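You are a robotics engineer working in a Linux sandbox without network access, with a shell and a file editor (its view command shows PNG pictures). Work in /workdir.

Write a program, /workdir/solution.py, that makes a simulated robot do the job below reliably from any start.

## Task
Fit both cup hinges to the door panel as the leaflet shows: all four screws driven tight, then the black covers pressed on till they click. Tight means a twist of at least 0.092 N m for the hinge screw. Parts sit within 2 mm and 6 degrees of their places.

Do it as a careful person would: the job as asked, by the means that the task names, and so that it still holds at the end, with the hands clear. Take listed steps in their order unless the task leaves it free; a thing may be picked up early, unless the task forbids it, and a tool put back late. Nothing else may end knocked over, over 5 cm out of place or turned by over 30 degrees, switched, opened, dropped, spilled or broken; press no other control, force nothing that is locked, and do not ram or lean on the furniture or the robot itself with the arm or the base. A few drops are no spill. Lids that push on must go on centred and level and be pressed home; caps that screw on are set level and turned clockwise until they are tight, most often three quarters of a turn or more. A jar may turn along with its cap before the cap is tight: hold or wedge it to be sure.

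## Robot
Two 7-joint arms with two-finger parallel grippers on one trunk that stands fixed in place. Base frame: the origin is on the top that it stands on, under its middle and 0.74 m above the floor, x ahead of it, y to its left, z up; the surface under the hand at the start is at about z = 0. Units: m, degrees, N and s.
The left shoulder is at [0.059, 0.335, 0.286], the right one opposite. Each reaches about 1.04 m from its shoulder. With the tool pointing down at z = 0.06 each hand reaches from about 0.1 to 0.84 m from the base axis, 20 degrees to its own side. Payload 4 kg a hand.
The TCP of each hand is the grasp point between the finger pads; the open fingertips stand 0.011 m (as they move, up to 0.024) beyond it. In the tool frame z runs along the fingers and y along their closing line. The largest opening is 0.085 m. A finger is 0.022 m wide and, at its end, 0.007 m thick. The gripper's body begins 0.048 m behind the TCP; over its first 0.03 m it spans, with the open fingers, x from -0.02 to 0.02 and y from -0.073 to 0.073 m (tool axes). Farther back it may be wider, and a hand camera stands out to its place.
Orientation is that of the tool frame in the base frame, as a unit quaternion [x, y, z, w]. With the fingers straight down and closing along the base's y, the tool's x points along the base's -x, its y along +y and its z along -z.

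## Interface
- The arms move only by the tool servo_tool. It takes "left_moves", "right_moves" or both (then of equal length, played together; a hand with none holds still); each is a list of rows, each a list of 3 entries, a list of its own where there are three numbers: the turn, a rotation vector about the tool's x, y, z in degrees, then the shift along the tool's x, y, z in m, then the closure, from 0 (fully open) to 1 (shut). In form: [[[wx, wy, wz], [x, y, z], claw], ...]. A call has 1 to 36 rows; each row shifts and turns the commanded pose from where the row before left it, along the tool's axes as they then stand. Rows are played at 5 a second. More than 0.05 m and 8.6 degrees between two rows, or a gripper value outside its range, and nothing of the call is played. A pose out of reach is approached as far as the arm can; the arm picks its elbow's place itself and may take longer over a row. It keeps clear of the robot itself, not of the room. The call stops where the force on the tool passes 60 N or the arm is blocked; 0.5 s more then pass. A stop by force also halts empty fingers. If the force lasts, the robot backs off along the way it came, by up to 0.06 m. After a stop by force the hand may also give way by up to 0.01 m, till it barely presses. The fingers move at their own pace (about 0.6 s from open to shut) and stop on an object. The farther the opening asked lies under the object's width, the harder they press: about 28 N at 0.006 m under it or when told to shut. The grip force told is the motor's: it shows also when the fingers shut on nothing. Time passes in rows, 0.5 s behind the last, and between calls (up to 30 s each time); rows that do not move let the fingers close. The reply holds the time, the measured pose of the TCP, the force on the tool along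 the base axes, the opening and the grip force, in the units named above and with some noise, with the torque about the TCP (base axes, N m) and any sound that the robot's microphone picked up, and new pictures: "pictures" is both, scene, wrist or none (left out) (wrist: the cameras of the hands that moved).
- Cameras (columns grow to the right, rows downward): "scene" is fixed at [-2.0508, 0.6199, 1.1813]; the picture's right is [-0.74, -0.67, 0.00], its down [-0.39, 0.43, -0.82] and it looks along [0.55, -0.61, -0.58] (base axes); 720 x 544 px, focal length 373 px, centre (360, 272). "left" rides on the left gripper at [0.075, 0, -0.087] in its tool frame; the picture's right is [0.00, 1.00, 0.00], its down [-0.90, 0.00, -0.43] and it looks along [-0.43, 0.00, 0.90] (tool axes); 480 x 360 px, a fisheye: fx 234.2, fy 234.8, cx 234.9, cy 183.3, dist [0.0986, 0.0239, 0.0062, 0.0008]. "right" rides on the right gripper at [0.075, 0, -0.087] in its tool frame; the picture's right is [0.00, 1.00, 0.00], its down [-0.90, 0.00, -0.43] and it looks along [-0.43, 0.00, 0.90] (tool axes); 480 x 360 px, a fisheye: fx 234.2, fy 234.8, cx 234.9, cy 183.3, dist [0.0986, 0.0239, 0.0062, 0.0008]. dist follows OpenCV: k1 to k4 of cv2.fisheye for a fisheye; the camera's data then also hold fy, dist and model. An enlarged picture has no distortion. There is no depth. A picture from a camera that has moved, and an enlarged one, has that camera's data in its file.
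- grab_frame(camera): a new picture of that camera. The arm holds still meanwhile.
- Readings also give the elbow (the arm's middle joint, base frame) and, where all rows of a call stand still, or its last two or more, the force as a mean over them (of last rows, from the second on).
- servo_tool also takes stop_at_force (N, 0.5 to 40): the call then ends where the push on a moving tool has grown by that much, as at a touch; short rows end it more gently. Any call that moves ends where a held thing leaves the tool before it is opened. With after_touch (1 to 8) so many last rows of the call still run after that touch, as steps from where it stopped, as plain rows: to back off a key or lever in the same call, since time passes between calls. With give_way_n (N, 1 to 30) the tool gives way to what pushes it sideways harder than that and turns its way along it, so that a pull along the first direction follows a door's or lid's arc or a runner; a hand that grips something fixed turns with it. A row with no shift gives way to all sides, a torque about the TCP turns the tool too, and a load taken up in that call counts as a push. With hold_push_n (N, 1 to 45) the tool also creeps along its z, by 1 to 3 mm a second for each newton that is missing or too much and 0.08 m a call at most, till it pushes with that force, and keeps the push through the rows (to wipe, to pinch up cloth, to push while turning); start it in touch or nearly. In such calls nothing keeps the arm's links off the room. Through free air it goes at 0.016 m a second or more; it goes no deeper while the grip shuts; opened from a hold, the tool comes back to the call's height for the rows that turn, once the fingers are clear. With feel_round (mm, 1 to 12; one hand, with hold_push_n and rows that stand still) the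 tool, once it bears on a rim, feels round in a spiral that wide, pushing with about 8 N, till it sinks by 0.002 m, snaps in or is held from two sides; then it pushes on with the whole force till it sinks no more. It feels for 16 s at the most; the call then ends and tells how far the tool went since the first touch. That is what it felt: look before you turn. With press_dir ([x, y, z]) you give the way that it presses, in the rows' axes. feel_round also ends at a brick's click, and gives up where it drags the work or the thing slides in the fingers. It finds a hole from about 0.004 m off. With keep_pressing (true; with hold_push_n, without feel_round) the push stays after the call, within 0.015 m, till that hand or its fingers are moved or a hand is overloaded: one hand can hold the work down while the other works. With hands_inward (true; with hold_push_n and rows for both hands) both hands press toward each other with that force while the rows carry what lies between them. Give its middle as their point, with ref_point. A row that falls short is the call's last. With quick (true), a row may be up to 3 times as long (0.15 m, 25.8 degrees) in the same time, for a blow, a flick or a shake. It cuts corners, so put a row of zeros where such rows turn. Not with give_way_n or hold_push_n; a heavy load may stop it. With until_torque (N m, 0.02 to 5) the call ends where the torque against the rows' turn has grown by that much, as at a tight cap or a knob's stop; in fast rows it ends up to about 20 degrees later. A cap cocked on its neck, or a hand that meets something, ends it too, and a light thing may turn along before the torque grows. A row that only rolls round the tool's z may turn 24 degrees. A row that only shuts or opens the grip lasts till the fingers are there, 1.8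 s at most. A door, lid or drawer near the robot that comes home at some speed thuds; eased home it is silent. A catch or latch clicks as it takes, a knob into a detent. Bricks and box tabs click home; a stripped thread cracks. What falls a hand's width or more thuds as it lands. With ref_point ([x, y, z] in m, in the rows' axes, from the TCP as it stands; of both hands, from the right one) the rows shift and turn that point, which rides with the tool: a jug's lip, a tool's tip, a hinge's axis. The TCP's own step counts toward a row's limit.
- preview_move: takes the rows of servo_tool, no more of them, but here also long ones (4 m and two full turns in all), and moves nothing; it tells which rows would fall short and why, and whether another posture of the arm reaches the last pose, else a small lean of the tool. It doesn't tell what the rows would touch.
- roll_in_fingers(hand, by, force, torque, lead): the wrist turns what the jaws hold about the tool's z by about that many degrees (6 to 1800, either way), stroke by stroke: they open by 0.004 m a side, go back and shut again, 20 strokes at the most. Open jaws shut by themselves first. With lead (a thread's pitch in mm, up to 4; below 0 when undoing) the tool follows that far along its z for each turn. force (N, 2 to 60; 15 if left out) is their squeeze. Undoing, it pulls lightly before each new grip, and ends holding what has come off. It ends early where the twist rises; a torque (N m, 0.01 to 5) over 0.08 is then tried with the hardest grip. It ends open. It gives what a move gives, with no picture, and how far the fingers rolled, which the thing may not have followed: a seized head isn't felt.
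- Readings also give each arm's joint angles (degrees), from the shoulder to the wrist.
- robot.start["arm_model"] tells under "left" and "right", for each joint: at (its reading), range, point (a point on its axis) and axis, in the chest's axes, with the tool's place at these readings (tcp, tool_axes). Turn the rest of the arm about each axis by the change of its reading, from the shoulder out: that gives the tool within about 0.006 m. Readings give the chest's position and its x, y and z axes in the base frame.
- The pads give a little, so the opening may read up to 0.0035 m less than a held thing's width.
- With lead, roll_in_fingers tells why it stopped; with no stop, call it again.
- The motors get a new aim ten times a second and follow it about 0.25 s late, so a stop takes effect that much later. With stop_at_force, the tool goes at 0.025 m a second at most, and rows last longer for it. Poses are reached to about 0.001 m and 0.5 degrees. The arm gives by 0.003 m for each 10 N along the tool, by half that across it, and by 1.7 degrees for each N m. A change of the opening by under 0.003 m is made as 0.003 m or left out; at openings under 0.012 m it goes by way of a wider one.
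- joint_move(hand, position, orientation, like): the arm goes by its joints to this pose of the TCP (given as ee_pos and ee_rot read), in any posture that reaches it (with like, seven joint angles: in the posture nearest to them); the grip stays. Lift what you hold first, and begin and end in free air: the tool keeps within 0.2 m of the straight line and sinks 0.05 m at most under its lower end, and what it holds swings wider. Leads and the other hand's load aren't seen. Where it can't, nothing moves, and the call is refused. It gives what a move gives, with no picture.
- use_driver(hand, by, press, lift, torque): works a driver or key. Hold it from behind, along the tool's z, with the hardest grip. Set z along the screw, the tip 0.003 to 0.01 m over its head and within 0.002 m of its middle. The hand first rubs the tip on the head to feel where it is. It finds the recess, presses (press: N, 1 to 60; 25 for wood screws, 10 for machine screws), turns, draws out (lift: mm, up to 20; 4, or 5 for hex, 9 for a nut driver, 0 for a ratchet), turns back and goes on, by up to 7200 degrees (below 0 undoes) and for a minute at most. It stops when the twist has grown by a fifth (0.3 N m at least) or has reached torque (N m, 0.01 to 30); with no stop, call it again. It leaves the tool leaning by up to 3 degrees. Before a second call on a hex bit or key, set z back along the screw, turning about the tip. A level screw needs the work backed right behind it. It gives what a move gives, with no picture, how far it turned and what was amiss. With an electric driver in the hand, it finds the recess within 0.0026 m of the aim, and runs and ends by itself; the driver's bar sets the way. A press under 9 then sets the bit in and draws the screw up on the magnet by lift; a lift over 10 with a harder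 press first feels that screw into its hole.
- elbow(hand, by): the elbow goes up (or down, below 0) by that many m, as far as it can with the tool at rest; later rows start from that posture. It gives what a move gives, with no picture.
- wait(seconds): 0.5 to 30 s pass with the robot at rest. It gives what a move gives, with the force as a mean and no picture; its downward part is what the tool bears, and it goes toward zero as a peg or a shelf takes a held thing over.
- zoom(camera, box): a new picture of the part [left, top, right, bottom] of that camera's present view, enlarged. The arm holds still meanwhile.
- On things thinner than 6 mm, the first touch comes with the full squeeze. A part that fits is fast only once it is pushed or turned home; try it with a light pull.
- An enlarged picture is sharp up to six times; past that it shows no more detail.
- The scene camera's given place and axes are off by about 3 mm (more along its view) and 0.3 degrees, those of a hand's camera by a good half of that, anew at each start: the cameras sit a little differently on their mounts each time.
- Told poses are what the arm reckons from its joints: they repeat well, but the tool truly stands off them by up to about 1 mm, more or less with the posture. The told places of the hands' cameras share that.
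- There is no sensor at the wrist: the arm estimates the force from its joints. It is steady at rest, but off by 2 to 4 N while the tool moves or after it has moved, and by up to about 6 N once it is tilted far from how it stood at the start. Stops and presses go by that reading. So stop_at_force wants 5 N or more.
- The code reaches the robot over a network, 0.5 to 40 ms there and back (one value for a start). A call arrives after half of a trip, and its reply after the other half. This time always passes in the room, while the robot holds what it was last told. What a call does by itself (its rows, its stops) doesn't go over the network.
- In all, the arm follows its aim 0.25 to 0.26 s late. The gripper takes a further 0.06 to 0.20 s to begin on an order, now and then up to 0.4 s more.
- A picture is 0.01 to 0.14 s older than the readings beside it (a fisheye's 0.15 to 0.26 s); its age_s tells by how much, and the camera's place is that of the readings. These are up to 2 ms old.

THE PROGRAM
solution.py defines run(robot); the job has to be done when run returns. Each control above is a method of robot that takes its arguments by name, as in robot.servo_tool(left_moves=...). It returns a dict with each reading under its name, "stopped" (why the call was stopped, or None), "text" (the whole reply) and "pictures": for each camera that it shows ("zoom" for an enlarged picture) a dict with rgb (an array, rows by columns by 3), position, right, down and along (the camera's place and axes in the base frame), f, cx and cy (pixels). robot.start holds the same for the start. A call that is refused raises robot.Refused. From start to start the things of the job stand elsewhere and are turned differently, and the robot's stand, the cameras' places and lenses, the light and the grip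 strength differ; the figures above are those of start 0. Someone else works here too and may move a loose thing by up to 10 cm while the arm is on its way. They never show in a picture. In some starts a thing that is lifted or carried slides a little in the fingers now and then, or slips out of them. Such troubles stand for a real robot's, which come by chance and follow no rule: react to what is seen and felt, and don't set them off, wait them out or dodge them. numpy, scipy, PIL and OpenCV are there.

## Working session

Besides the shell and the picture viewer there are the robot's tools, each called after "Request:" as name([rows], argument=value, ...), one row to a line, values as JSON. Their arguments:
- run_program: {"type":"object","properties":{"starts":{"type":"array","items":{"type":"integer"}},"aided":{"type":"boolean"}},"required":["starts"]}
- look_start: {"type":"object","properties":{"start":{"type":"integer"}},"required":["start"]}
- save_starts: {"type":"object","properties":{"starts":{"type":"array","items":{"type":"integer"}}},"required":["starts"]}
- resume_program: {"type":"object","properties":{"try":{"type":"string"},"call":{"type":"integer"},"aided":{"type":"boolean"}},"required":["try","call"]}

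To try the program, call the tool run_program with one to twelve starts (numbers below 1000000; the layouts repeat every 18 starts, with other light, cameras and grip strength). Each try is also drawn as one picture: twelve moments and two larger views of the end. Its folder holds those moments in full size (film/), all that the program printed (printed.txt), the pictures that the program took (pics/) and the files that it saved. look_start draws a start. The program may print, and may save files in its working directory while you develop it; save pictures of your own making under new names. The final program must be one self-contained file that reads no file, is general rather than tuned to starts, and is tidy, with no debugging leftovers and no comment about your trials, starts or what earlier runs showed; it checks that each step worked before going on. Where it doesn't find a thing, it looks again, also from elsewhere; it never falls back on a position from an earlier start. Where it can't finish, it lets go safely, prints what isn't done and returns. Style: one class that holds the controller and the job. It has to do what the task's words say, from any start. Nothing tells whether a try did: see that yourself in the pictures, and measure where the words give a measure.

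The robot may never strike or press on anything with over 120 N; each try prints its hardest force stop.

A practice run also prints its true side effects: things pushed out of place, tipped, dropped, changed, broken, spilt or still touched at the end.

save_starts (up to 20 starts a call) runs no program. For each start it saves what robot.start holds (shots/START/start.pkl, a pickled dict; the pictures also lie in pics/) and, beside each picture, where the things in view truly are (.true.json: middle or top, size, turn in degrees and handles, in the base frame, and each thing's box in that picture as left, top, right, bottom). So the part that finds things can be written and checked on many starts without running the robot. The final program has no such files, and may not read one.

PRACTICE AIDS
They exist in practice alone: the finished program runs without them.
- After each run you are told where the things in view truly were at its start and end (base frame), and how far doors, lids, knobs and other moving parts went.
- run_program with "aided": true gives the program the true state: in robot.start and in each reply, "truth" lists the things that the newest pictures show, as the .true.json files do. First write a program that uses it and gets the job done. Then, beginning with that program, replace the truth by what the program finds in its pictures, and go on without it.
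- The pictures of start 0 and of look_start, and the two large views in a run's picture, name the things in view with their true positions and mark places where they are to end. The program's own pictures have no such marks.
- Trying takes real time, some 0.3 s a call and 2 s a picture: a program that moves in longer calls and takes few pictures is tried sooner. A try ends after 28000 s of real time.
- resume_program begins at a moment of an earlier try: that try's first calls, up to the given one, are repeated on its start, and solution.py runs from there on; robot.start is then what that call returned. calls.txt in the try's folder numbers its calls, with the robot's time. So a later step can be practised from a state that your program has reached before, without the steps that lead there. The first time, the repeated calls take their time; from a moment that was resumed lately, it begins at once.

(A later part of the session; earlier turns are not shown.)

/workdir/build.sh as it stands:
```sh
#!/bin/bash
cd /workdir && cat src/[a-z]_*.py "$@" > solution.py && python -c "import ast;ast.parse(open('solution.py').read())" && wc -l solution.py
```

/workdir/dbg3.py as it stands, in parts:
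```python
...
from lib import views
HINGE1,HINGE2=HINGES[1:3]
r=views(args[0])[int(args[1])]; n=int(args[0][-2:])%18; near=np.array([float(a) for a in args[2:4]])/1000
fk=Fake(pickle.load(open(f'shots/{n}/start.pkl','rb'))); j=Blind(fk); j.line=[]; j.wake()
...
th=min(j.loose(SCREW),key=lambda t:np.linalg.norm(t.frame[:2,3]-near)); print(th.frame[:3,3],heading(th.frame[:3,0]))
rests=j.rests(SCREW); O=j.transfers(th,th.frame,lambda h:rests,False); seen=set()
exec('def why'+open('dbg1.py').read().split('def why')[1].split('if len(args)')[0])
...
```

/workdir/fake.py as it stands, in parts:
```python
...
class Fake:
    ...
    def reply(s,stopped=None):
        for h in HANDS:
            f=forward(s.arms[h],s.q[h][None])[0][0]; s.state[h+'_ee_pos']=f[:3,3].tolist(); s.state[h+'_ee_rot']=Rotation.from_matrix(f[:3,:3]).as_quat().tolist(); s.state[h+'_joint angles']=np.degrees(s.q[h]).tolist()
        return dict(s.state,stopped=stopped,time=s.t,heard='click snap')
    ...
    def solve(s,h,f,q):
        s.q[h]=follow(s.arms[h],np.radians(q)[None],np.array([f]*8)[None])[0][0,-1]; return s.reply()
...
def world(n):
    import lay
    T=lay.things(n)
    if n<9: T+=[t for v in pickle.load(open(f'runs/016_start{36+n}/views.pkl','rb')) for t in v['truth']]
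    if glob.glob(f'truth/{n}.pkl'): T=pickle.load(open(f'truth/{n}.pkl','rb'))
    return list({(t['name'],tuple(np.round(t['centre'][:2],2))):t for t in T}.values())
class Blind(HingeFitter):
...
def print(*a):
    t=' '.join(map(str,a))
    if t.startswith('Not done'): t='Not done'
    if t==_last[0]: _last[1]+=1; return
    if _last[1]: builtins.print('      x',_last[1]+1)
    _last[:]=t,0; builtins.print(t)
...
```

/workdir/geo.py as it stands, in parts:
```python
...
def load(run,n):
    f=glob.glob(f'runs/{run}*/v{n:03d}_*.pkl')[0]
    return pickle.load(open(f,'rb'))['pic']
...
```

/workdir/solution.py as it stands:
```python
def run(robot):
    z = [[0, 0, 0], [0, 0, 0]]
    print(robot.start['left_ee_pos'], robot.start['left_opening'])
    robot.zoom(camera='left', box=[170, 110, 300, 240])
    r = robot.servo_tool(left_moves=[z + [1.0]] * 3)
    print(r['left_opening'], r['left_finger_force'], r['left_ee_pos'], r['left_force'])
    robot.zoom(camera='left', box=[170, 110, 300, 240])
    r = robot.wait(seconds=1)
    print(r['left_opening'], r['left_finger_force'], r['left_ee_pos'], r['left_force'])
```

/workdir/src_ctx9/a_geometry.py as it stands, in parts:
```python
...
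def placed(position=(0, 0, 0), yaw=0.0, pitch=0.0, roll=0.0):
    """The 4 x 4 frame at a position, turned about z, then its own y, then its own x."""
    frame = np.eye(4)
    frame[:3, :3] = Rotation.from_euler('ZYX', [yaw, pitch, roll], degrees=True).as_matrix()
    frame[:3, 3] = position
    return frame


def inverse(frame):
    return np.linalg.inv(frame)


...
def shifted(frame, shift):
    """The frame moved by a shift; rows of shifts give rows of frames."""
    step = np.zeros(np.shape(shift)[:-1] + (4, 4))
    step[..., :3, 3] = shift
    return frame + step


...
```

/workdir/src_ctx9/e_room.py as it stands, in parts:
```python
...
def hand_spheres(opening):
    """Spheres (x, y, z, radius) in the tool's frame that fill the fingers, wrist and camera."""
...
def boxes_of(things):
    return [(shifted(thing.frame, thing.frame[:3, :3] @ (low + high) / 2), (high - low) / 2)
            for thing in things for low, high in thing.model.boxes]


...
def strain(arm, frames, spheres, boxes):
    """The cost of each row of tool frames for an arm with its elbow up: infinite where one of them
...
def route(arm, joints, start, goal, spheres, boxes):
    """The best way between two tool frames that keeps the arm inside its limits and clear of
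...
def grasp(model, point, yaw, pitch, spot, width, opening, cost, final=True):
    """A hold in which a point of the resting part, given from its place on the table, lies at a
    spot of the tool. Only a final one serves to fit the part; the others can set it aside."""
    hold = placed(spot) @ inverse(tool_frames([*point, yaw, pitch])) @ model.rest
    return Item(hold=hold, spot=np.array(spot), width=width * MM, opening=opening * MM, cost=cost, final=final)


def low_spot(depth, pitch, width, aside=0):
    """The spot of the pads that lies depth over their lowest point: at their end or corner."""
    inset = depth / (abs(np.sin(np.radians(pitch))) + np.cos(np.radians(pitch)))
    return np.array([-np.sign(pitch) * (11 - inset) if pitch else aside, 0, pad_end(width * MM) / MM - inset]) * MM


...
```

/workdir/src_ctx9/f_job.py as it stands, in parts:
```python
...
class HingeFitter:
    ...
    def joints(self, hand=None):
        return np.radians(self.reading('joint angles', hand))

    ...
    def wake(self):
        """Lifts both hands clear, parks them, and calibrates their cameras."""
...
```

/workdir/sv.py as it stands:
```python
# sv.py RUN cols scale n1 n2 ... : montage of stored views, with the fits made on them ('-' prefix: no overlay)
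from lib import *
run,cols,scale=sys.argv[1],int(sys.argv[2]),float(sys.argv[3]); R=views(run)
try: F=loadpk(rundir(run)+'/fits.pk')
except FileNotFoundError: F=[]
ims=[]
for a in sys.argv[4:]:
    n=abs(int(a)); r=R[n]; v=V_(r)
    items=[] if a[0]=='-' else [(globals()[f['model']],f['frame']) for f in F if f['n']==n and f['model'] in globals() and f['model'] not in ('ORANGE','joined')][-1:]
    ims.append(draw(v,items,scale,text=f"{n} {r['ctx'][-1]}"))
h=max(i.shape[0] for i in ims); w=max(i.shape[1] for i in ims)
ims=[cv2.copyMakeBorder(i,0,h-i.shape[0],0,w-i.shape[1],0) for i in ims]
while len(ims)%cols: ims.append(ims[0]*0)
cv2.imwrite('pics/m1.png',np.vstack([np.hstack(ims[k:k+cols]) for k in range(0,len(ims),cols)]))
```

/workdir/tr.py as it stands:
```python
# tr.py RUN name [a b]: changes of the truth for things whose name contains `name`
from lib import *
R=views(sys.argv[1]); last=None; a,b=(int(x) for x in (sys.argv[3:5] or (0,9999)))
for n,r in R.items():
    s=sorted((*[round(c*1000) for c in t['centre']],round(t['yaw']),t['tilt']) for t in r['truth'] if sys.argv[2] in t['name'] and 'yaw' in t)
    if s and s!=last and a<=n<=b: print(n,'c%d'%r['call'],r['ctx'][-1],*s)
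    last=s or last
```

```bash
cd /workdir && cat fake.py | head -70; cat dbg1.py | head -40
```

```text
# kinematic stand-in for the robot with perfect sight: exercises the planner only
import sys,pickle,time,glob,types
exec(compile(open('/workdir/solution.py').read().split('# ======== development')[0],'solution.py','exec'))
np.set_printoptions(precision=3,suppress=True,linewidth=170)
class Fake:
    class Refused(Exception): pass
    def __init__(s,start):
        s.start=start; s.state={k:v for k,v in start.items() if k not in('pictures',)}; s.arms={h:arm_model(start,h) for h in HANDS}
        s.q={h:np.radians(start[h+'_joint angles']) for h in HANDS}; s.width=0; s.t=0
    def reply(s,stopped=None):
        for h in HANDS:
            f=forward(s.arms[h],s.q[h][None])[0][0]; s.state[h+'_ee_pos']=f[:3,3].tolist(); s.state[h+'_ee_rot']=Rotation.from_matrix(f[:3,:3]).as_quat().tolist(); s.state[h+'_joint angles']=np.degrees(s.q[h]).tolist()
        return dict(s.state,stopped=stopped,time=s.t,heard='click snap')
    def servo_tool(s,left_moves=None,right_moves=None,**k):
        h='left' if left_moves else 'right'; rows=left_moves or right_moves; a=s.arms[h]
        f=forward(a,s.q[h][None])[0][0]; F=[]
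        for w,t,c in rows:
            assert np.linalg.norm(w)<=8.6 and np.linalg.norm(t)<=.05,(w,t)
            d=placed(t); d[:3,:3]=Rotation.from_rotvec(w,degrees=True).as_matrix(); f=f@d; F.append(f)
        q,_,m=follow(a,s.q[h][None],np.array(F+[f])[None]); s.q[h]=q[0,-1]; s.t+=len(rows)/5+.5
        sl=np.degrees(np.minimum(q-a.limits[:,0],a.limits[:,1]-q)).min()
        if sl<1: print('   LIMIT',h,np.degrees(s.q[h]).round())
        s.state[h+'_opening']=max(.085*(1-c),s.width if c==1 else 0); return s.reply()
    def preview_move(s,**k): return {}
    def wait(s,**k): return s.reply()
    def solve(s,h,f,q):
        s.q[h]=follow(s.arms[h],np.radians(q)[None],np.array([f]*8)[None])[0][0,-1]; return s.reply()
    def joint_move(s,hand,position,orientation,like):
        print('   joint_move',hand,np.degrees(s.q[hand]).round(),np.round(s.state[hand+'_ee_pos'],2)); f=placed(position); f[:3,:3]=Rotation.from_quat(orientation).as_matrix(); return s.solve(hand,f,np.array(like,float))
    def elbow(s,hand,by):
        a=s.arms[hand]; q=s.q[hand]; f=forward(a,q[None])[0][0]
        for _ in range(150):
            _,J,pl=forward(a,q[None]); n=np.linalg.svd(J[0])[2][-1]*.03
            c=max((q+n,q-n),key=lambda x:forward(a,x[None])[2][0,3,2])
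            c=follow(a,c[None],f[None,None])[0][0,-1]
            if forward(a,c[None])[2][0,3,2]<=pl[0,3,2] or np.minimum(c-a.limits[:,0],a.limits[:,1]-c).min()<.05: break
            q=c
        if V: print('   elbow',np.degrees(s.q[hand]).round(),np.degrees(q).round())
        s.q[hand]=q; return s.reply()
def world(n):
    import lay
    T=lay.things(n)
    if n<9: T+=[t for v in pickle.load(open(f'runs/016_start{36+n}/views.pkl','rb')) for t in v['truth']]
    if glob.glob(f'truth/{n}.pkl'): T=pickle.load(open(f'truth/{n}.pkl','rb'))
    return list({(t['name'],tuple(np.round(t['centre'][:2],2))):t for t in T}.values())
class Blind(HingeFitter):
    def calibrate(s): pass
    def overview(s): print('   look',s.hand[0],tool_pose(s.tool()).round(2)) if V else 0
    def tiles(s,p): return []
    def T(s,name): return [t for t in s.truth if t['name'].startswith(name)]
    def find_panel(s,spots):
        s.look_over(spots[0]); t=s.T('lamin')[0]; s.panel=s.panel or s.add(PANEL,placed((*t['centre'][:2],0),t['yaw']+90)); return []
    def find_furnishings(s,views):
        w=np.array([*s.T('plywood')[0]['centre'][:2],0]); L=s.T('door hinges'); L=np.array([*L[0]['centre'][:2],0]) if L else w+(.15,.435,0)
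        s.add(LEAFLET,placed(L-(.0965,0,0),0,36.2)); s.add(RACK,placed(w-(.087,0,0))); s.add(SCREW_BLOCK,placed(w+(-.277,.435,0)))
        s.block=s.add(BLOCK,placed(w+(-.042,.653,0))); s.driver=s.add(DRIVER,s.block.frame@DRIVER.rest); s.add(HAND_TOOLS,s.block.frame)
        s.wall.frame=placed((L[0]+.0935,0,0)); s.unseen.frame=placed((0,w[1]-.1,0))
    def find_parts(s,tiles,hinges):
        if s.loose(COVER): return
        for t in s.T('cup hinge')[:2]: s.add(HINGE,placed((*t['centre'][:2],0),t['yaw']+90))
        for t in s.T('hinge cover')[:2]: s.add(COVER,placed((*t['centre'][:2],0),t['yaw']+90))
        for t in s.T('hinge screw')[:4]: s.add(SCREW,placed((*t['centre'][:2],0.01*(t['centre'][2]>.01)),t['yaw']+180)@SCREW.rest)
        while len(s.loose(SCREW))<4: s.add(SCREW,placed((.2,s.panel.frame[1,3]-.2-.03*len(s.loose(SCREW)),0))@SCREW.rest)
    def locate(s,thing): thing.examined=True; return True
    def locate_driver(s): return True
    def locate_load(s): return True
    def locate_panel(s,seat): pass
    def locate_screw(s,hole): return hole.screw is not None
    def closeup(s,*a): pass
    def take(s,o):
import sys; args=sys.argv[1:]; sys.argv=sys.argv[:1]
exec(open('fake.py').read())
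n=int(args[0]); model=globals()[args[1]]; near=np.array([float(a) for a in args[2:4]])/1000
r=Fake(pickle.load(open(f'shots/{n}/start.pkl','rb'))); j=Blind(r); j.truth=world(n); j.line=[]; j.look_over=lambda p:0
j.wake(); j.find_panel([0]); j.find_furnishings([]); j.find_parts([],[])
for t in j.loose(HINGE)+(j.loose(SCREW) if model is COVER else []): j.things.remove(t)
th=min(j.loose(model),key=lambda t:np.linalg.norm(t.frame[:2,3]-near)); print(th.frame[:3,3], heading(th.frame[:3,0]))
for t in j.truth:
    if np.linalg.norm(np.array(t['centre'][:2])-near)<.05: print(t)
boxes=j.obstacles(th)
for g,h in product(model.grasps,HANDS):
    tool=th.frame@inverse(g.hold); way=np.array([shifted(tool,UP*model.hover*p) for p in (1,.5,0)]); sp=np.vstack([hand_spheres(g.opening),hand_spheres(g.width)])
    c0=strain(Item(**{**vars(j.arms[h]),'fence':[]}),way[None],sp,[])[0]; c=strain(j.arms[h],way[None],sp,boxes)[0]
    if c0<np.inf:
        G=[gaps(carried(way,sp),[b],0.05).min() for b in boxes]
        rt=route(j.arms[h],j.joints(h),j.tool(h),way[0],hand_spheres(g.opening),boxes) if c<np.inf else None
        print(h[0],tool_pose(tool)[3:].round(),'%.1f %.1f'%(c0,c),'handgap %.1f'%(min(G)*1000),(boxes[np.argmin(G)][0][:3,3]*1000).round(), rt and round(rt.cost,1))
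def why(arm,joints,start,goal,spheres,boxes):
    start, goal = tool_pose(start), tool_pose(goal); turn = wrap(goal[3] - start[3]); boxes=boxes+arm.fence
    for winding in (turn, turn - np.copysign(360, turn)):
        goal[3] = start[3] + winding
        count = int(max(np.linalg.norm(goal[:3] - start[:3]) / 0.025, np.linalg.norm(goal[3:] - start[3:]) / 7.5)) + 1
        for rise,bend in product((0,.06,.2),(1,0)):
            fr=tool_frames(path(arm.shoulder,start,goal,min(start[2],goal[2])+rise,bend,0,count))[None]
            a,pl,m=follow(arm,joints[None],fr); S=np.concatenate([carried(fr,spheres),link_spheres(arm.shoulder,pl[...,3,:],pl[...,5,:])],2)[0]
            G=np.array([gaps(S,[b],.025) for b in boxes]); G[:,5:-5]-=.012; G[:,:,:len(spheres)]+=.003*(np.arange(G.shape[1])>=G.shape[1]-5)[:,None]; b,st,sp=np.unravel_index(G.argmin(),G.shape)
            print(round(winding),rise,bend,'J',np.degrees(a[0,-1]).round(),'slack %.0f'%np.degrees(np.minimum(a-arm.limits[:,0],arm.limits[:,1]-a)).min(),'gap %.0f'%(G.min()*1000),(boxes[b][0][:3,3]*1000).round(),'step',st,'/',G.shape[1],'sphere',sp-len(spheres))
if len(args)>4:
    h={'l':'left','r':'right'}[args[4]]; g=min(model.grasps,key=lambda g:np.abs(wrap(tool_pose(th.frame@inverse(g.hold))[3:]-[float(a) for a in args[5:7]])).sum())
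    why(j.arms[h],j.joints(h),j.tool(h),shifted(th.frame@inverse(g.hold),UP*model.hover),hand_spheres(g.opening),boxes)
```

```bash
cd /workdir && sed -n 70,120p fake.py; ./build.sh && sed -e 's/j.loose(SCREW)/j.loose(M)/; s/j.rests(SCREW)/j.rests(M)/; s/^HINGE1,HINGE2=HINGES\[1:3\]/HINGE1,HINGE2=HINGES[1:3]; M=globals()[args[4]]/; s/n=int(args\[0\]\[-2:\])%18/n=int(args[0].split("start")[1])%18/' dbg3.py > dbg6.py && python dbg6.py 035_start97 157 29 -98 COVER 2>&1 | cut -c1-150 | head -60
```

```text
    def take(s,o):
        s.robot.width=o.grasp.width
        print('  take',o.thing.model.name,(o.thing.frame[:2,3]*1000).round(),o.hand[0],'pose',tool_pose(o.stops[0][0])[3:].round(),'->',tool_pose(o.stops[1][0])[3:].round(),'cost %.1f'%o.total,'RELAY' if len(o.goal.way)==2 else '','%.0fs'%(time.process_time()-T0)) if V or o.total>6 else s.line.append(o.thing.model.name[0]+o.hand[0]+'*'*(len(o.goal.way)==2))
        return super().take(o)
    def feel(s,height,force=8,step=4*MM):
        if s.load:
            m=s.load.thing.model; z=(s.tool()@s.load.hold)[2,3]; height=max(height,{HINGE:.0065,SCREW:.0224 if (s.tool()@s.load.hold)[2,2]<.9 else .0313,DRIVER:.006,COVER:.018}[m]-z)
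        return super().feel(height,force,step)
    def call(s,name,**k):
        if name=='use_driver': s.rise(-.019); return s.state
        return super().call(name,**k)
refine=lambda m,f,*a,**k:(f,1.0)
match=lambda m,f,*a,**k:(f,1.0)
best_fit=lambda fits:(l:=list(fits))[len(l)//2]
V=len(sys.argv)==2
import builtins
_last=['',0]
def print(*a):
    t=' '.join(map(str,a))
    if t.startswith('Not done'): t='Not done'
    if t==_last[0]: _last[1]+=1; return
    if _last[1]: builtins.print('      x',_last[1]+1)
    _last[:]=t,0; builtins.print(t)
for n in map(int,sys.argv[1:]):
    T0=time.process_time(); r=Fake(pickle.load(open(f'shots/{n}/start.pkl','rb'))); j=Blind(r); j.truth=world(n); j.line=[]
    print('layout',n); j.run(); print('  ',' '.join(j.line),'sim %.0f cpu %.0f'%(r.t,time.process_time()-T0))
1730 solution.py
   joint_move right [-118.  -36.  -62.   98.  -32.   99. -125.] [ 0.35 -0.35  0.36]
[ 0.0288 -0.0965  0.    ] -58.38413686666913
left [   0.016   -0.104    0.063 -148.384   60.   ] 9.0 None
-23 0 1 J [ 105.   74.  -24.   59.   45.  111. -166.] slack 6 gap -68 [  0.   0. 575.] step 38 / 45 sphere 2
-23 0 0 J [ -44. -109.  -58.   59.  -61.  122.  -91.] slack -5 gap -65 [  0.   0. 575.] step 30 / 45 sphere -7
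-23 0.06 1 J [ 105.   74.  -26.   59.   46.  111. -167.] slack 1 gap -60 [  0.   0. 575.] step 39 / 45 sphere 2
-23 0.06 0 J [ -45. -111.  -52.   59.  -64.  125.  -89.] slack -9 gap -70 [  0.   0. 575.] step 31 / 45 sphere -8
-23 0.2 1 J [ 103.   75.  -30.   59.   49.  113. -168.] slack -13 gap -70 [  0.   0. 575.] step 38 / 45 sphere 3
-23 0.2 0 J [ -48. -114.  -44.   59.  -69.  129.  -87.] slack -15 gap -72 [  0.   0. 575.] step 32 / 45 sphere -8
337 0 1 J [ 119.   71.    9.   60. -337.  101. -150.] slack -162 gap -77 [  0.   0. 575.] step 44 / 57 sphere -4
337 0 0 J [ -41.  -99.   92.  302.  -42. -108. -284.] slack -157 gap -61 [ 60. 330. 170.] step 36 / 57 sphere -5
337 0.06 1 J [ 124.   72.   20.   60. -345.   99. -145.] slack -170 gap -77 [  0.   0. 575.] step 44 / 57 sphere -4
337 0.06 0 J [ -78. -119.   31.   61.   35.  195. -287.] slack -112 gap -70 [  0.   0. 125.] step 42 / 57 sphere 2
337 0.2 1 J [ -41.  -98.  -84.   58.  -42.  110. -461.] slack -286 gap -77 [  0.   0. 575.] step 44 / 57 sphere -4
337 0.2 0 J [ -78. -119.   31.   61.   35.  195. -287.] slack -112 gap -81 [  0.   0. 575.] step 41 / 57 sphere 2
right [   0.016   -0.104    0.063 -148.384   60.   ] 6.1 None
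87 0 1 J [ 141.   60.  -28.  135.   63.   74. -205.] slack -30 gap -9 [  500. -1469.   134.] step 10 / 37 sphere -41
87 0 0 J [  19. -140.  -50.  135.  -63.  103.  -32.] slack -14 gap -100 [250.   0. -50.] step 31 / 37 sphere 3
87 0.06 1 J [ 139.   62.  -31.  135.   63.   77. -206.] slack -31 gap -0 [  500. -1469.   134.] step 11 / 37 sphere -33
87 0.06 0 J [  22. -137.  -56.  135.  -63.   98.  -34.] slack -11 gap -77 [  60. -330.  170.] step 20 / 37 sphere -9
87 0.2 1 J [ 134.   65.  -38.  135.   64.   84. -210.] slack -35 gap 6 [  0.   0. 575.] step 28 / 37 sphere -10
87 0.2 0 J [  27. -129.  -68.  135.  -62.   87.  -39.] slack -3 gap -65 [  500. -1469.   134.] step 36 / 37 sphere 3
-273 0 1 J [-165.   65.   44.  137.   13.   29. -139.] slack -36 gap -88 [  60. -330.  170.] step 37 / 49 sphere -3
-273 0 0 J [-151.   85.   70.  137.  -39.   38.  -78.] slack -30 gap -88 [  60. -330.  170.] step 35 / 49 sphere -7
-273 0.06 1 J [   4.  -61.   28.  225. -145.   35. -165.] slack -80 gap -67 [  60. -330.  170.] step 37 / 49 sphere -4
-273 0.06 0 J [-166.   65.   43.  137.   15.   29. -141.] slack -25 gap -88 [  60. -330.  170.] step 35 / 49 sphere -7
-273 0.2 1 J [ 114.  111.  272.  134.   50.  144. -251.] slack -97 gap -55 [  0.   0. 575.] step 37 / 49 sphere 3
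-273 0.2 0 J [ -69. -105.   99.  138.   56.  137. -242.] slack -67 gap -47 [  60. -330.  170.] step 30 / 49 sphere -12
```

```bash
cd /workdir && cat > cov.py <<'EOF'
# cov.py MODEL [extra]: share of yaws in which a part near the mast can be reached from the parked arms
import sys; args=sys.argv[1:]; sys.argv=sys.argv[:1]
exec(open('fake.py').read())
fk=Fake(pickle.load(open('shots/0/start.pkl','rb'))); j=Blind(fk); j.line=[]; j.wake()
for h in HANDS: j.hand=h; f=j.tool(); fk.solve(h,f,np.array([-55*SIDE[h],10,0,90,0,80,0.])); j.state=fk.reply()
M=globals()[args[0]]; boxes=boxes_of([j.stand])
if len(args)>1: exec(open(args[1]).read())
def ok(frame):
    O=[]
    for g,h in product(M.grasps,HANDS):
        tool=frame@inverse(g.hold); way=np.array([shifted(tool,UP*M.hover*p) for p in (1,.5,0)]); sp=hand_spheres(g.opening)
        c=strain(j.arms[h],way[None],np.vstack([sp,hand_spheres(g.width)]),boxes)[0]
        if c<np.inf: O.append((c+g.cost,h,way[0],sp))
    O.sort(key=lambda o:o[0])
    return any(route(j.arms[h],j.joints(h),j.tool(h),w,sp,boxes) for c,h,w,sp in O[:25])
Y=range(0,180 if M is COVER else 360,22 if M is COVER else 45) if M is not COVER else np.arange(0,180,22.5)
print(args,len(M.grasps),'x=',list(range(-40,161,40)))
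for y in (0,-40,-70,-100,-130,-160,-190,-220,-250):
    builtins.print('%5d'%y,*['-' if (abs(y)<60 and x<70) else sum(ok(placed((x*MM,y*MM,0),a)@M.rest) for a in Y) for x in range(-40,161,40)],flush=True)
EOF
python - <<'EOF'
import sys; sys.argv=sys.argv[:1]
exec(open('/workdir/fake.py').read())
for n in range(18):
    T=world(n); builtins.print(n,[(t['name'].split()[-1][0],round(t['centre'][0]*1000),round(t['centre'][1]*1000)) for t in T if t['name'].startswith(('cup hinge','hinge ')) and (t['centre'][0]<.13 or np.hypot(t['centre'][0]-.06,abs(t['centre'][1])-.33)<.2)])
EOF
(timeout 500 python cov.py COVER > /tmp/c1.txt 2>&1 &  timeout 500 python cov.py HINGE > /tmp/c2.txt 2>&1; wait); cat /tmp/c1.txt /tmp/c2.txt
```

```text
0 [('s', 79, 67), ('s', 193, -195), ('s', 107, -22), ('s', 91, 38), ('c', 98, -130)]
1 [('h', 108, 19), ('s', 171, 201)]
2 [('s', 122, -51), ('s', 100, -17), ('s', 143, -182), ('c', 124, 87)]
3 [('s', 140, 162), ('c', 82, 77), ('c', 201, -223)]
4 [('h', 85, -130), ('s', 116, 84)]
5 [('s', 145, 502), ('s', 160, 461), ('c', 253, 287), ('c', 228, 362)]
6 [('s', 121, -12), ('s', 110, 125), ('c', 131, -156)]
7 [('h', 156, -174), ('s', 112, -263), ('s', 228, -241), ('c', 29, -98), ('s', -11, -103)]
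8 [('h', 120, -127), ('s', 93, 104), ('c', 99, -64)]
9 [('s', 205, -209), ('c', 118, -60)]
10 [('s', 129, 133)]
11 [('s', 181, -206), ('c', 119, -74)]
12 [('s', 96, 116), ('s', 232, -233)]
13 [('s', 124, 57), ('s', 139, 177), ('c', 121, 40)]
14 [('s', 128, -64)]
15 [('s', 190, 337), ('s', 115, -79), ('s', 113, -112), ('c', 73, 68)]
16 [('s', 143, 235), ('c', 70, 100)]
17 [('s', 142, 149), ('c', 96, -109)]
['COVER'] 24 x= [-40, 0, 40, 80, 120, 160]
    0 - - - 8 8 8
  -40 - - - 8 8 8
  -70 0 0 4 8 8 8
 -100 1 6 6 8 8 8
 -130 6 8 8 8 8 8
 -160 7 8 8 8 8 8
 -190 6 6 8 8 8 8
 -220 5 4 7 8 8 8
 -250 3 3 3 7 8 8
['HINGE'] 24 x= [-40, 0, 40, 80, 120, 160]
    0 - - - 1 8 8
  -40 - - - 2 8 8
  -70 4 0 5 8 8 8
 -100 6 7 8 8 8 8
 -130 6 7 8 8 8 8
 -160 6 8 8 8 8 8
 -190 8 8 8 8 8 8
 -220 5 7 7 8 8 8
 -250 4 4 3 6 8 8
```

```bash
cd /workdir && cat > /tmp/x1.py <<'EOF'
M.grasps += [grasp(COVER, UP * 5 * MM, yaw + skew, pitch, low_spot(3.5 if pitch else 3, pitch, 23), 23, 48, 2, False)
    for yaw in (90, -90) for pitch in PITCHES for skew in (-25, 25)]
EOF
cat > /tmp/x2.py <<'EOF'
M.grasps += [grasp(COVER, np.array([0, y, 5]) * MM, yaw + skew, pitch, low_spot(3.5 if pitch else 3, pitch, 23), 23, 48, 2, False)
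    for yaw in (90, -90) for pitch in PITCHES for skew in (-25, 0, 25) for y in (-18, 18)]
EOF
cat > /tmp/x3.py <<'EOF'
M.grasps += [grasp(HINGE, (POST_X * MM, 0, 0.042), yaw + skew, pitch, (0, 0, 0.01), width, 38, 2, False)
    for yaw, width in ((0, 16.9), (90, 12.7), (-90, 12.7), (180, 16.9)) for pitch in PITCHES for skew in (-22, 22)]
EOF
(timeout 280 python cov.py COVER /tmp/x1.py > /tmp/c1.txt 2>&1 &  timeout 280 python cov.py COVER /tmp/x2.py > /tmp/c2.txt 2>&1; wait;  timeout 280 python cov.py HINGE /tmp/x3.py > /tmp/c3.txt 2>&1 & timeout 280 python cov.py SCREW > /tmp/c4.txt 2>&1; wait); paste /tmp/c1.txt /tmp/c2.txt /tmp/c3.txt /tmp/c4.txt | cut -c1-150
```

```text
['COVER', '/tmp/x1.py'] 48 x= [-40, 0, 40, 80, 120, 160]	['COVER', '/tmp/x2.py'] 96 x= [-40, 0, 40, 80, 120, 160]	['HINGE', '/tmp/x3.py'] 72 x= [-40, 
    0 - - - 8 8 8	    0 - - - 8 8 8	    0 - - - 1 8 8	    0 - - - 8 8 8
  -40 - - - 8 8 8	  -40 - - - 8 8 8	  -40 - - - 5 8 8	  -40 - - - 8 8 8
  -70 0 0 6 8 8 8	  -70 0 3 7 8 8 8	  -70 6 1 7 8 8 8	  -70 1 3 8 8 8 8
 -100 3 7 7 8 8 8	 -100 4 7 8 8 8 8	 -100 8 8 8 8 8 8	 -100 6 8 8 8 8 8
 -130 8 8 8 8 8 8	 -130 8 8 8 8 8 8	 -130 8 8 8 8 8 8	 -130 8 8 8 8 8 8
 -160 8 8 8 8 8 8	 -160 8 8 8 8 8 8	 -160 8 8 8 8 8 8	 -160 8 8 8 8 8 8
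 -190 8 8 8 8 8 8	 -190 8 8 8 8 8 8	 -190 8 8 8 8 8 8	 -190 7 8 8 8 8 8
 -220 7 7 8 8 8 8	 -220 8 7 8 8 8 8	 -220 8 8 8 8 8 8	 -220 7 8 8 8 8 8
 -250 5 7 5 8 8 8	 -250 4 8 5 8 8 8	 -250 7 8 6 8 8 8	
```

```bash
cd /workdir && awk '$1>=7700' runs/035_start104/log.txt | grep -E 'match SCREW|leaning|TROUBLE|choose.*None' | grep -v -E '\) 0\.0[0-7] from' | cut -c1-150 | head -40; python tr.py 035_start104 'hinge screw' 700 2000 | tail -3 | cut -c1-200;  python tr.py 035_start104 'cup hinge' 700 2000 | tail -1
```

```text
7741.4 c6005    fit v3618 match SCREW (284.8 -108.3 14.4|-6.0 79.0 0.0) 0.14 from (290.9 -124.8 14.4|0.0 79.0 0.0)
7741.4 c6005    fit v3618 match SCREW (286.4 -120.8 4.4|3.1 79.0 0.0) 0.15 from (290.9 -122.7 4.4|0.0 79.0 0.0)
7782.6 c6042    fit v3643 match SCREW (516.9 -91.9 4.4|-179.6 79.0 0.0) 0.15 from (522.8 -93.1 4.4|0.0 79.0 0.0)
7782.6 c6042 !! TROUBLE in fetch : no loose screw was found
7822.8 c6079    fit v3668 match SCREW (284.7 -121.6 14.4|-86.1 79.0 0.0) 0.19 from (288.7 -101.5 14.4|0.0 79.0 0.0)
7822.8 c6079    fit v3668 match SCREW (285.1 -123.0 4.4|-85.7 79.0 0.0) 0.20 from (288.8 -101.5 4.4|0.0 79.0 0.0)
7876.4 c6119    fit v3693 match SCREW (351.4 -166.1 14.4|-174.5 79.0 0.0) 0.17 from (356.9 -163.1 14.4|0.0 79.0 0.0)
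7876.4 c6119    fit v3693 match SCREW (351.3 -166.2 4.4|-174.2 79.0 0.0) 0.20 from (356.8 -163.1 4.4|0.0 79.0 0.0)
7923.0 c6158    fit v3718 match SCREW (415.6 -176.8 14.4|-88.3 79.0 0.0) 0.15 from (421.4 -156.6 14.4|0.0 79.0 0.0)
7923.0 c6158    fit v3718 match SCREW (416.4 -178.1 4.4|-85.1 79.0 0.0) 0.20 from (421.4 -156.5 4.4|0.0 79.0 0.0)
7967.8 c6196    fit v3743 match SCREW (414.4 -159.1 14.4|95.4 79.0 -0.0) 0.19 from (425.6 -178.3 14.4|0.0 79.0 0.0)
7967.8 c6196    fit v3743 match SCREW (414.3 -157.8 4.4|95.2 79.0 -0.0) 0.20 from (425.6 -178.3 4.4|0.0 79.0 0.0)
8027.5 c6239    fit v3768 match SCREW (357.8 -180.7 14.4|-175.2 79.0 0.0) 0.15 from (361.1 -182.4 14.4|0.0 79.0 0.0)
8027.5 c6239    fit v3768 match SCREW (357.5 -179.1 4.4|-173.7 79.0 0.0) 0.14 from (360.0 -180.5 4.4|0.0 79.0 0.0)
8072.8 c6277    fit v3793 match SCREW (176.9 -1.1 4.4|-90.1 79.0 -0.0) 0.15 from (177.9 -1.2 4.4|0.0 79.0 0.0)
8134.6 c6322    fit v3818 match SCREW (227.1 -125.4 14.4|-83.0 79.0 0.0) 0.19 from (229.9 -125.5 14.4|0.0 79.0 0.0)
8134.6 c6322    fit v3818 match SCREW (225.3 -126.7 4.4|-83.2 79.0 0.0) 0.19 from (228.1 -126.6 4.4|0.0 79.0 0.0)
8195.8 c6364    fit v3843 match SCREW (253.2 214.8 22.4|92.6 79.0 0.0) 0.16 from (261.3 219.4 22.4|0.0 79.0 0.0)
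8195.8 c6364    fit v3843 match SCREW (252.5 214.5 4.4|92.5 79.0 -0.0) 0.15 from (261.2 219.5 4.4|0.0 79.0 0.0)
8247.0 c6406    fit v3868 match SCREW (505.8 323.7 4.4|-178.0 79.0 0.0) 0.15 from (510.5 326.5 4.4|0.0 79.0 0.0)
8291.7 c6444    fit v3893 match SCREW (418.5 138.7 22.4|-175.5 79.0 0.0) 0.14 from (416.1 138.6 22.4|0.0 79.0 0.0)
8293.8 c6445    choose 0 finite 0 -> None 0.0s
8305.9 c6451    fit v3894 match SCREW (431.2 133.9 22.4|6.2 79.0 -0.0) 0.14 from (430.5 139.2 22.4|0.0 79.0 0.0)
8327.7 c6467    fit v3901 match SCREW (407.7 142.6 22.4|51.9 79.0 0.0) 0.25 from (413.4 141.0 22.4|0.0 79.0 0.0)
8327.7 c6467    choose 0 finite 0 -> None 0.0s
8340.0 c6473    fit v3902 match SCREW (406.4 127.9 22.4|127.1 79.0 -0.0) 0.10 from (410.6 138.2 22.4|0.0 79.0 0.0)
8365.0 c6489    fit v3909 match SCREW (407.4 142.5 22.4|51.0 79.0 0.0) 0.21 from (414.7 140.3 22.4|0.0 79.0 0.0)
8365.0 c6489    choose 0 finite 0 -> None 0.0s
8378.1 c6495    fit v3910 match SCREW (406.5 130.1 22.4|119.5 79.0 0.0) 0.10 from (410.3 138.1 22.4|0.0 79.0 0.0)
8394.9 c6508    fit v3917 match SCREW (407.5 142.5 22.4|51.1 79.0 -0.0) 0.23 from (413.0 141.2 22.4|0.0 79.0 0.0)
8394.9 c6508    choose 0 finite 0 -> None 0.0s
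8406.4 c6514    fit v3918 match SCREW (406.4 129.5 22.4|119.8 79.0 0.0) 0.10 from (410.4 138.1 22.4|0.0 79.0 0.0)
8428.7 c6529    fit v3925 match SCREW (407.4 142.5 22.4|51.8 79.0 0.0) 0.26 from (414.4 140.2 22.4|0.0 79.0 0.0)
8428.7 c6529    choose 0 finite 0 -> None 0.0s
8441.5 c6535    fit v3926 match SCREW (413.4 130.9 22.4|121.6 79.0 0.0) 0.10 from (410.4 138.1 22.4|0.0 79.0 0.0)
8441.5 c6535 !! TROUBLE in fetch : no way to take the screw was found
8502.1 c6583    fit v3957 match SCREW (407.3 142.5 22.4|52.4 79.0 -0.0) 0.20 from (413.4 141.7 22.4|0.0 79.0 0.0)
8502.1 c6583    choose 0 finite 0 -> None 0.0s
8514.6 c6589    fit v3958 match SCREW (414.4 130.5 22.4|125.6 79.0 0.0) 0.08 from (410.3 138.0 22.4|0.0 79.0 0.0)
8565.5 c6635    fit v3989 match SCREW (407.3 142.7 22.4|52.6 79.0 -0.0) 0.22 from (413.9 140.0 22.4|0.0 79.0 0.0)
1990 c3413 search (431, 14, 26, 78, 0) (433, -31, 25, 167, 0)
1992 c3415 search (420, 138, 43, -147, 168) (424, 138, 25, 168, 0) (431, 14, 26, 78, 0) (433, -31, 25, 167, 0)
1994 c3420 search (431, 14, 26, 78, 0) (433, -31, 25, 167, 0)
1730 c3000 search (433, 161, 44, -86, 3) (443, -8, 44, -86, 3)
```

```bash
cd /workdir && python sv.py 035_start104 4 0.7 3901 -3901 3902 -3902 3893 -3893 3894 -3894; python tr.py 035_start104 'hinge screw' 3890 4200 | tail -2 | cut -c1-200; awk '$1>=8291 && $1<=8341' runs/035_start104/log.txt | grep -v -e ' view ' -e 'thing SCREW.*?' | cut -c1-150 | head -40
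```

```text
4000 c6658 search (404, 137, 21, -48, 79) (431, 14, 26, 78, 0) (433, -31, 25, 167, 0)
4002 c6660 search (404, 137, 21, -48, 79) (424, 138, 25, 168, 0) (431, 14, 26, 78, 0) (433, -31, 25, 167, 0)
8291.7 c6443    at l (370.7 114.1 74.6|-150 17) J [72, 32, 33, 124, -2, 23, -72]
8291.7 c6443 >>> locate l 
8291.7 c6444    fit v3893 match SCREW (418.5 138.7 22.4|-175.5 79.0 0.0) 0.14 from (416.1 138.6 22.4|0.0 79.0 0.0)
8291.7 c6444    glitter 0.085
8293.8 c6445    * elbow stop:  heard: None turned None (370.8 114.0 74.7|-150 17) F [2.7, 0.3, -0.2] T [-0.13, 0.54, -0.28] open 0.0851
8293.8 c6445    choose 0 finite 0 -> None 0.0s
8293.8 c6445    choose 70 finite 70 -> ('left', np.float64(11.13), ['(423.5 131.7 74.3|-98 40)', '(316.5 -16.4 74.3|48 40)']) 1.6s
8293.8 c6445 >>> take l 
8305.9 c6450    at l (423.0 132.4 74.7|-97 40) J [75, 57, 44, 92, -3, 64, -120]
8305.9 c6450 >>>> locate l 
8305.9 c6451    fit v3894 match SCREW (431.2 133.9 22.4|6.2 79.0 -0.0) 0.14 from (430.5 139.2 22.4|0.0 79.0 0.0)
8305.9 c6451    glitter -0.005
8305.9 c6451 !! FALSE from locate
8305.9 c6451 !! FALSE from take
8305.9 c6451 >>> search l
8310.5 c6452    feel False (423.6 133.3 124.4|-97 40) F [0.9, 2.3, -2.2] load None
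8310.5 c6452 >>>> look_at l
8312.3 c6453    * elbow stop:  heard: None turned None (423.8 133.3 124.4|-97 40) F [1.4, 2.1, -1.3] T [-0.16, 0.16, -0.32] open 0.0266
8312.3 c6453    choose 82 finite 82 -> ('left', np.float64(3.45), ['(363.0 137.5 312.7|-180 8)']) 0.2s
8317.8 c6456    at l (363.5 136.7 312.5|180 8) J [34, 3, -2, 103, 5, 68, -38]
8319.3 c6463 >>>> find_parts l
8319.3 c6463     thing PANEL (360.2 71.6 -0.0|3.9 0.0 0.0) 1.0  
8319.3 c6463     thing DRIVER (430.9 281.1 6.0|0.0 0.0 0.0) 1.0  
8319.3 c6463     thing BLOCK (430.9 281.1 0.0|0.0 0.0 0.0) 1.0  
8319.3 c6463     thing HINGE (442.7 -8.0 6.4|3.7 3.0 0.0) 1.0  fitted
8319.3 c6463     thing HINGE (431.2 161.6 6.4|3.3 3.0 0.0) 1.0  fitted
8319.3 c6463     thing COVER (254.1 -115.7 0.0|-85.3 0.0 0.0) 0.69  
8319.3 c6463     thing COVER (386.8 -171.0 0.0|-84.9 0.0 0.0) 0.59  
8319.3 c6463     thing SCREW (434.6 -31.3 31.8|3.7 0.0 0.0) 1.0  fitted
8319.3 c6463     thing SCREW (432.1 14.1 32.3|3.7 0.0 0.0) 1.0  fitted
8319.3 c6463     thing SCREW (422.6 139.1 32.8|3.3 0.0 0.0) 1.0  fitted
8319.3 c6463 >>> look_at l
8319.3 c6463    choose 236 finite 236 -> ('left', np.float64(0.54), ['(386.0 100.8 75.5|-120 17)']) 0.1s
8327.7 c6466    at l (385.9 100.9 75.5|-120 17) J [52, 35, 7, 111, 19, 41, -122]
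8327.7 c6466 >>> locate l 
8327.7 c6467    fit v3901 match SCREW (407.7 142.6 22.4|51.9 79.0 0.0) 0.25 from (413.4 141.0 22.4|0.0 79.0 0.0)
8327.7 c6467    glitter 0.295
8327.7 c6467    choose 0 finite 0 -> None 0.0s
8327.7 c6467    choose 476 finite 476 -> ('left', np.float64(5.89), ['(407.4 142.5 75.5|-158 -20)', '(304.3 154.9 75.5|120 -20)']) 0.2s
8327.7 c6467 >>> take l 
```

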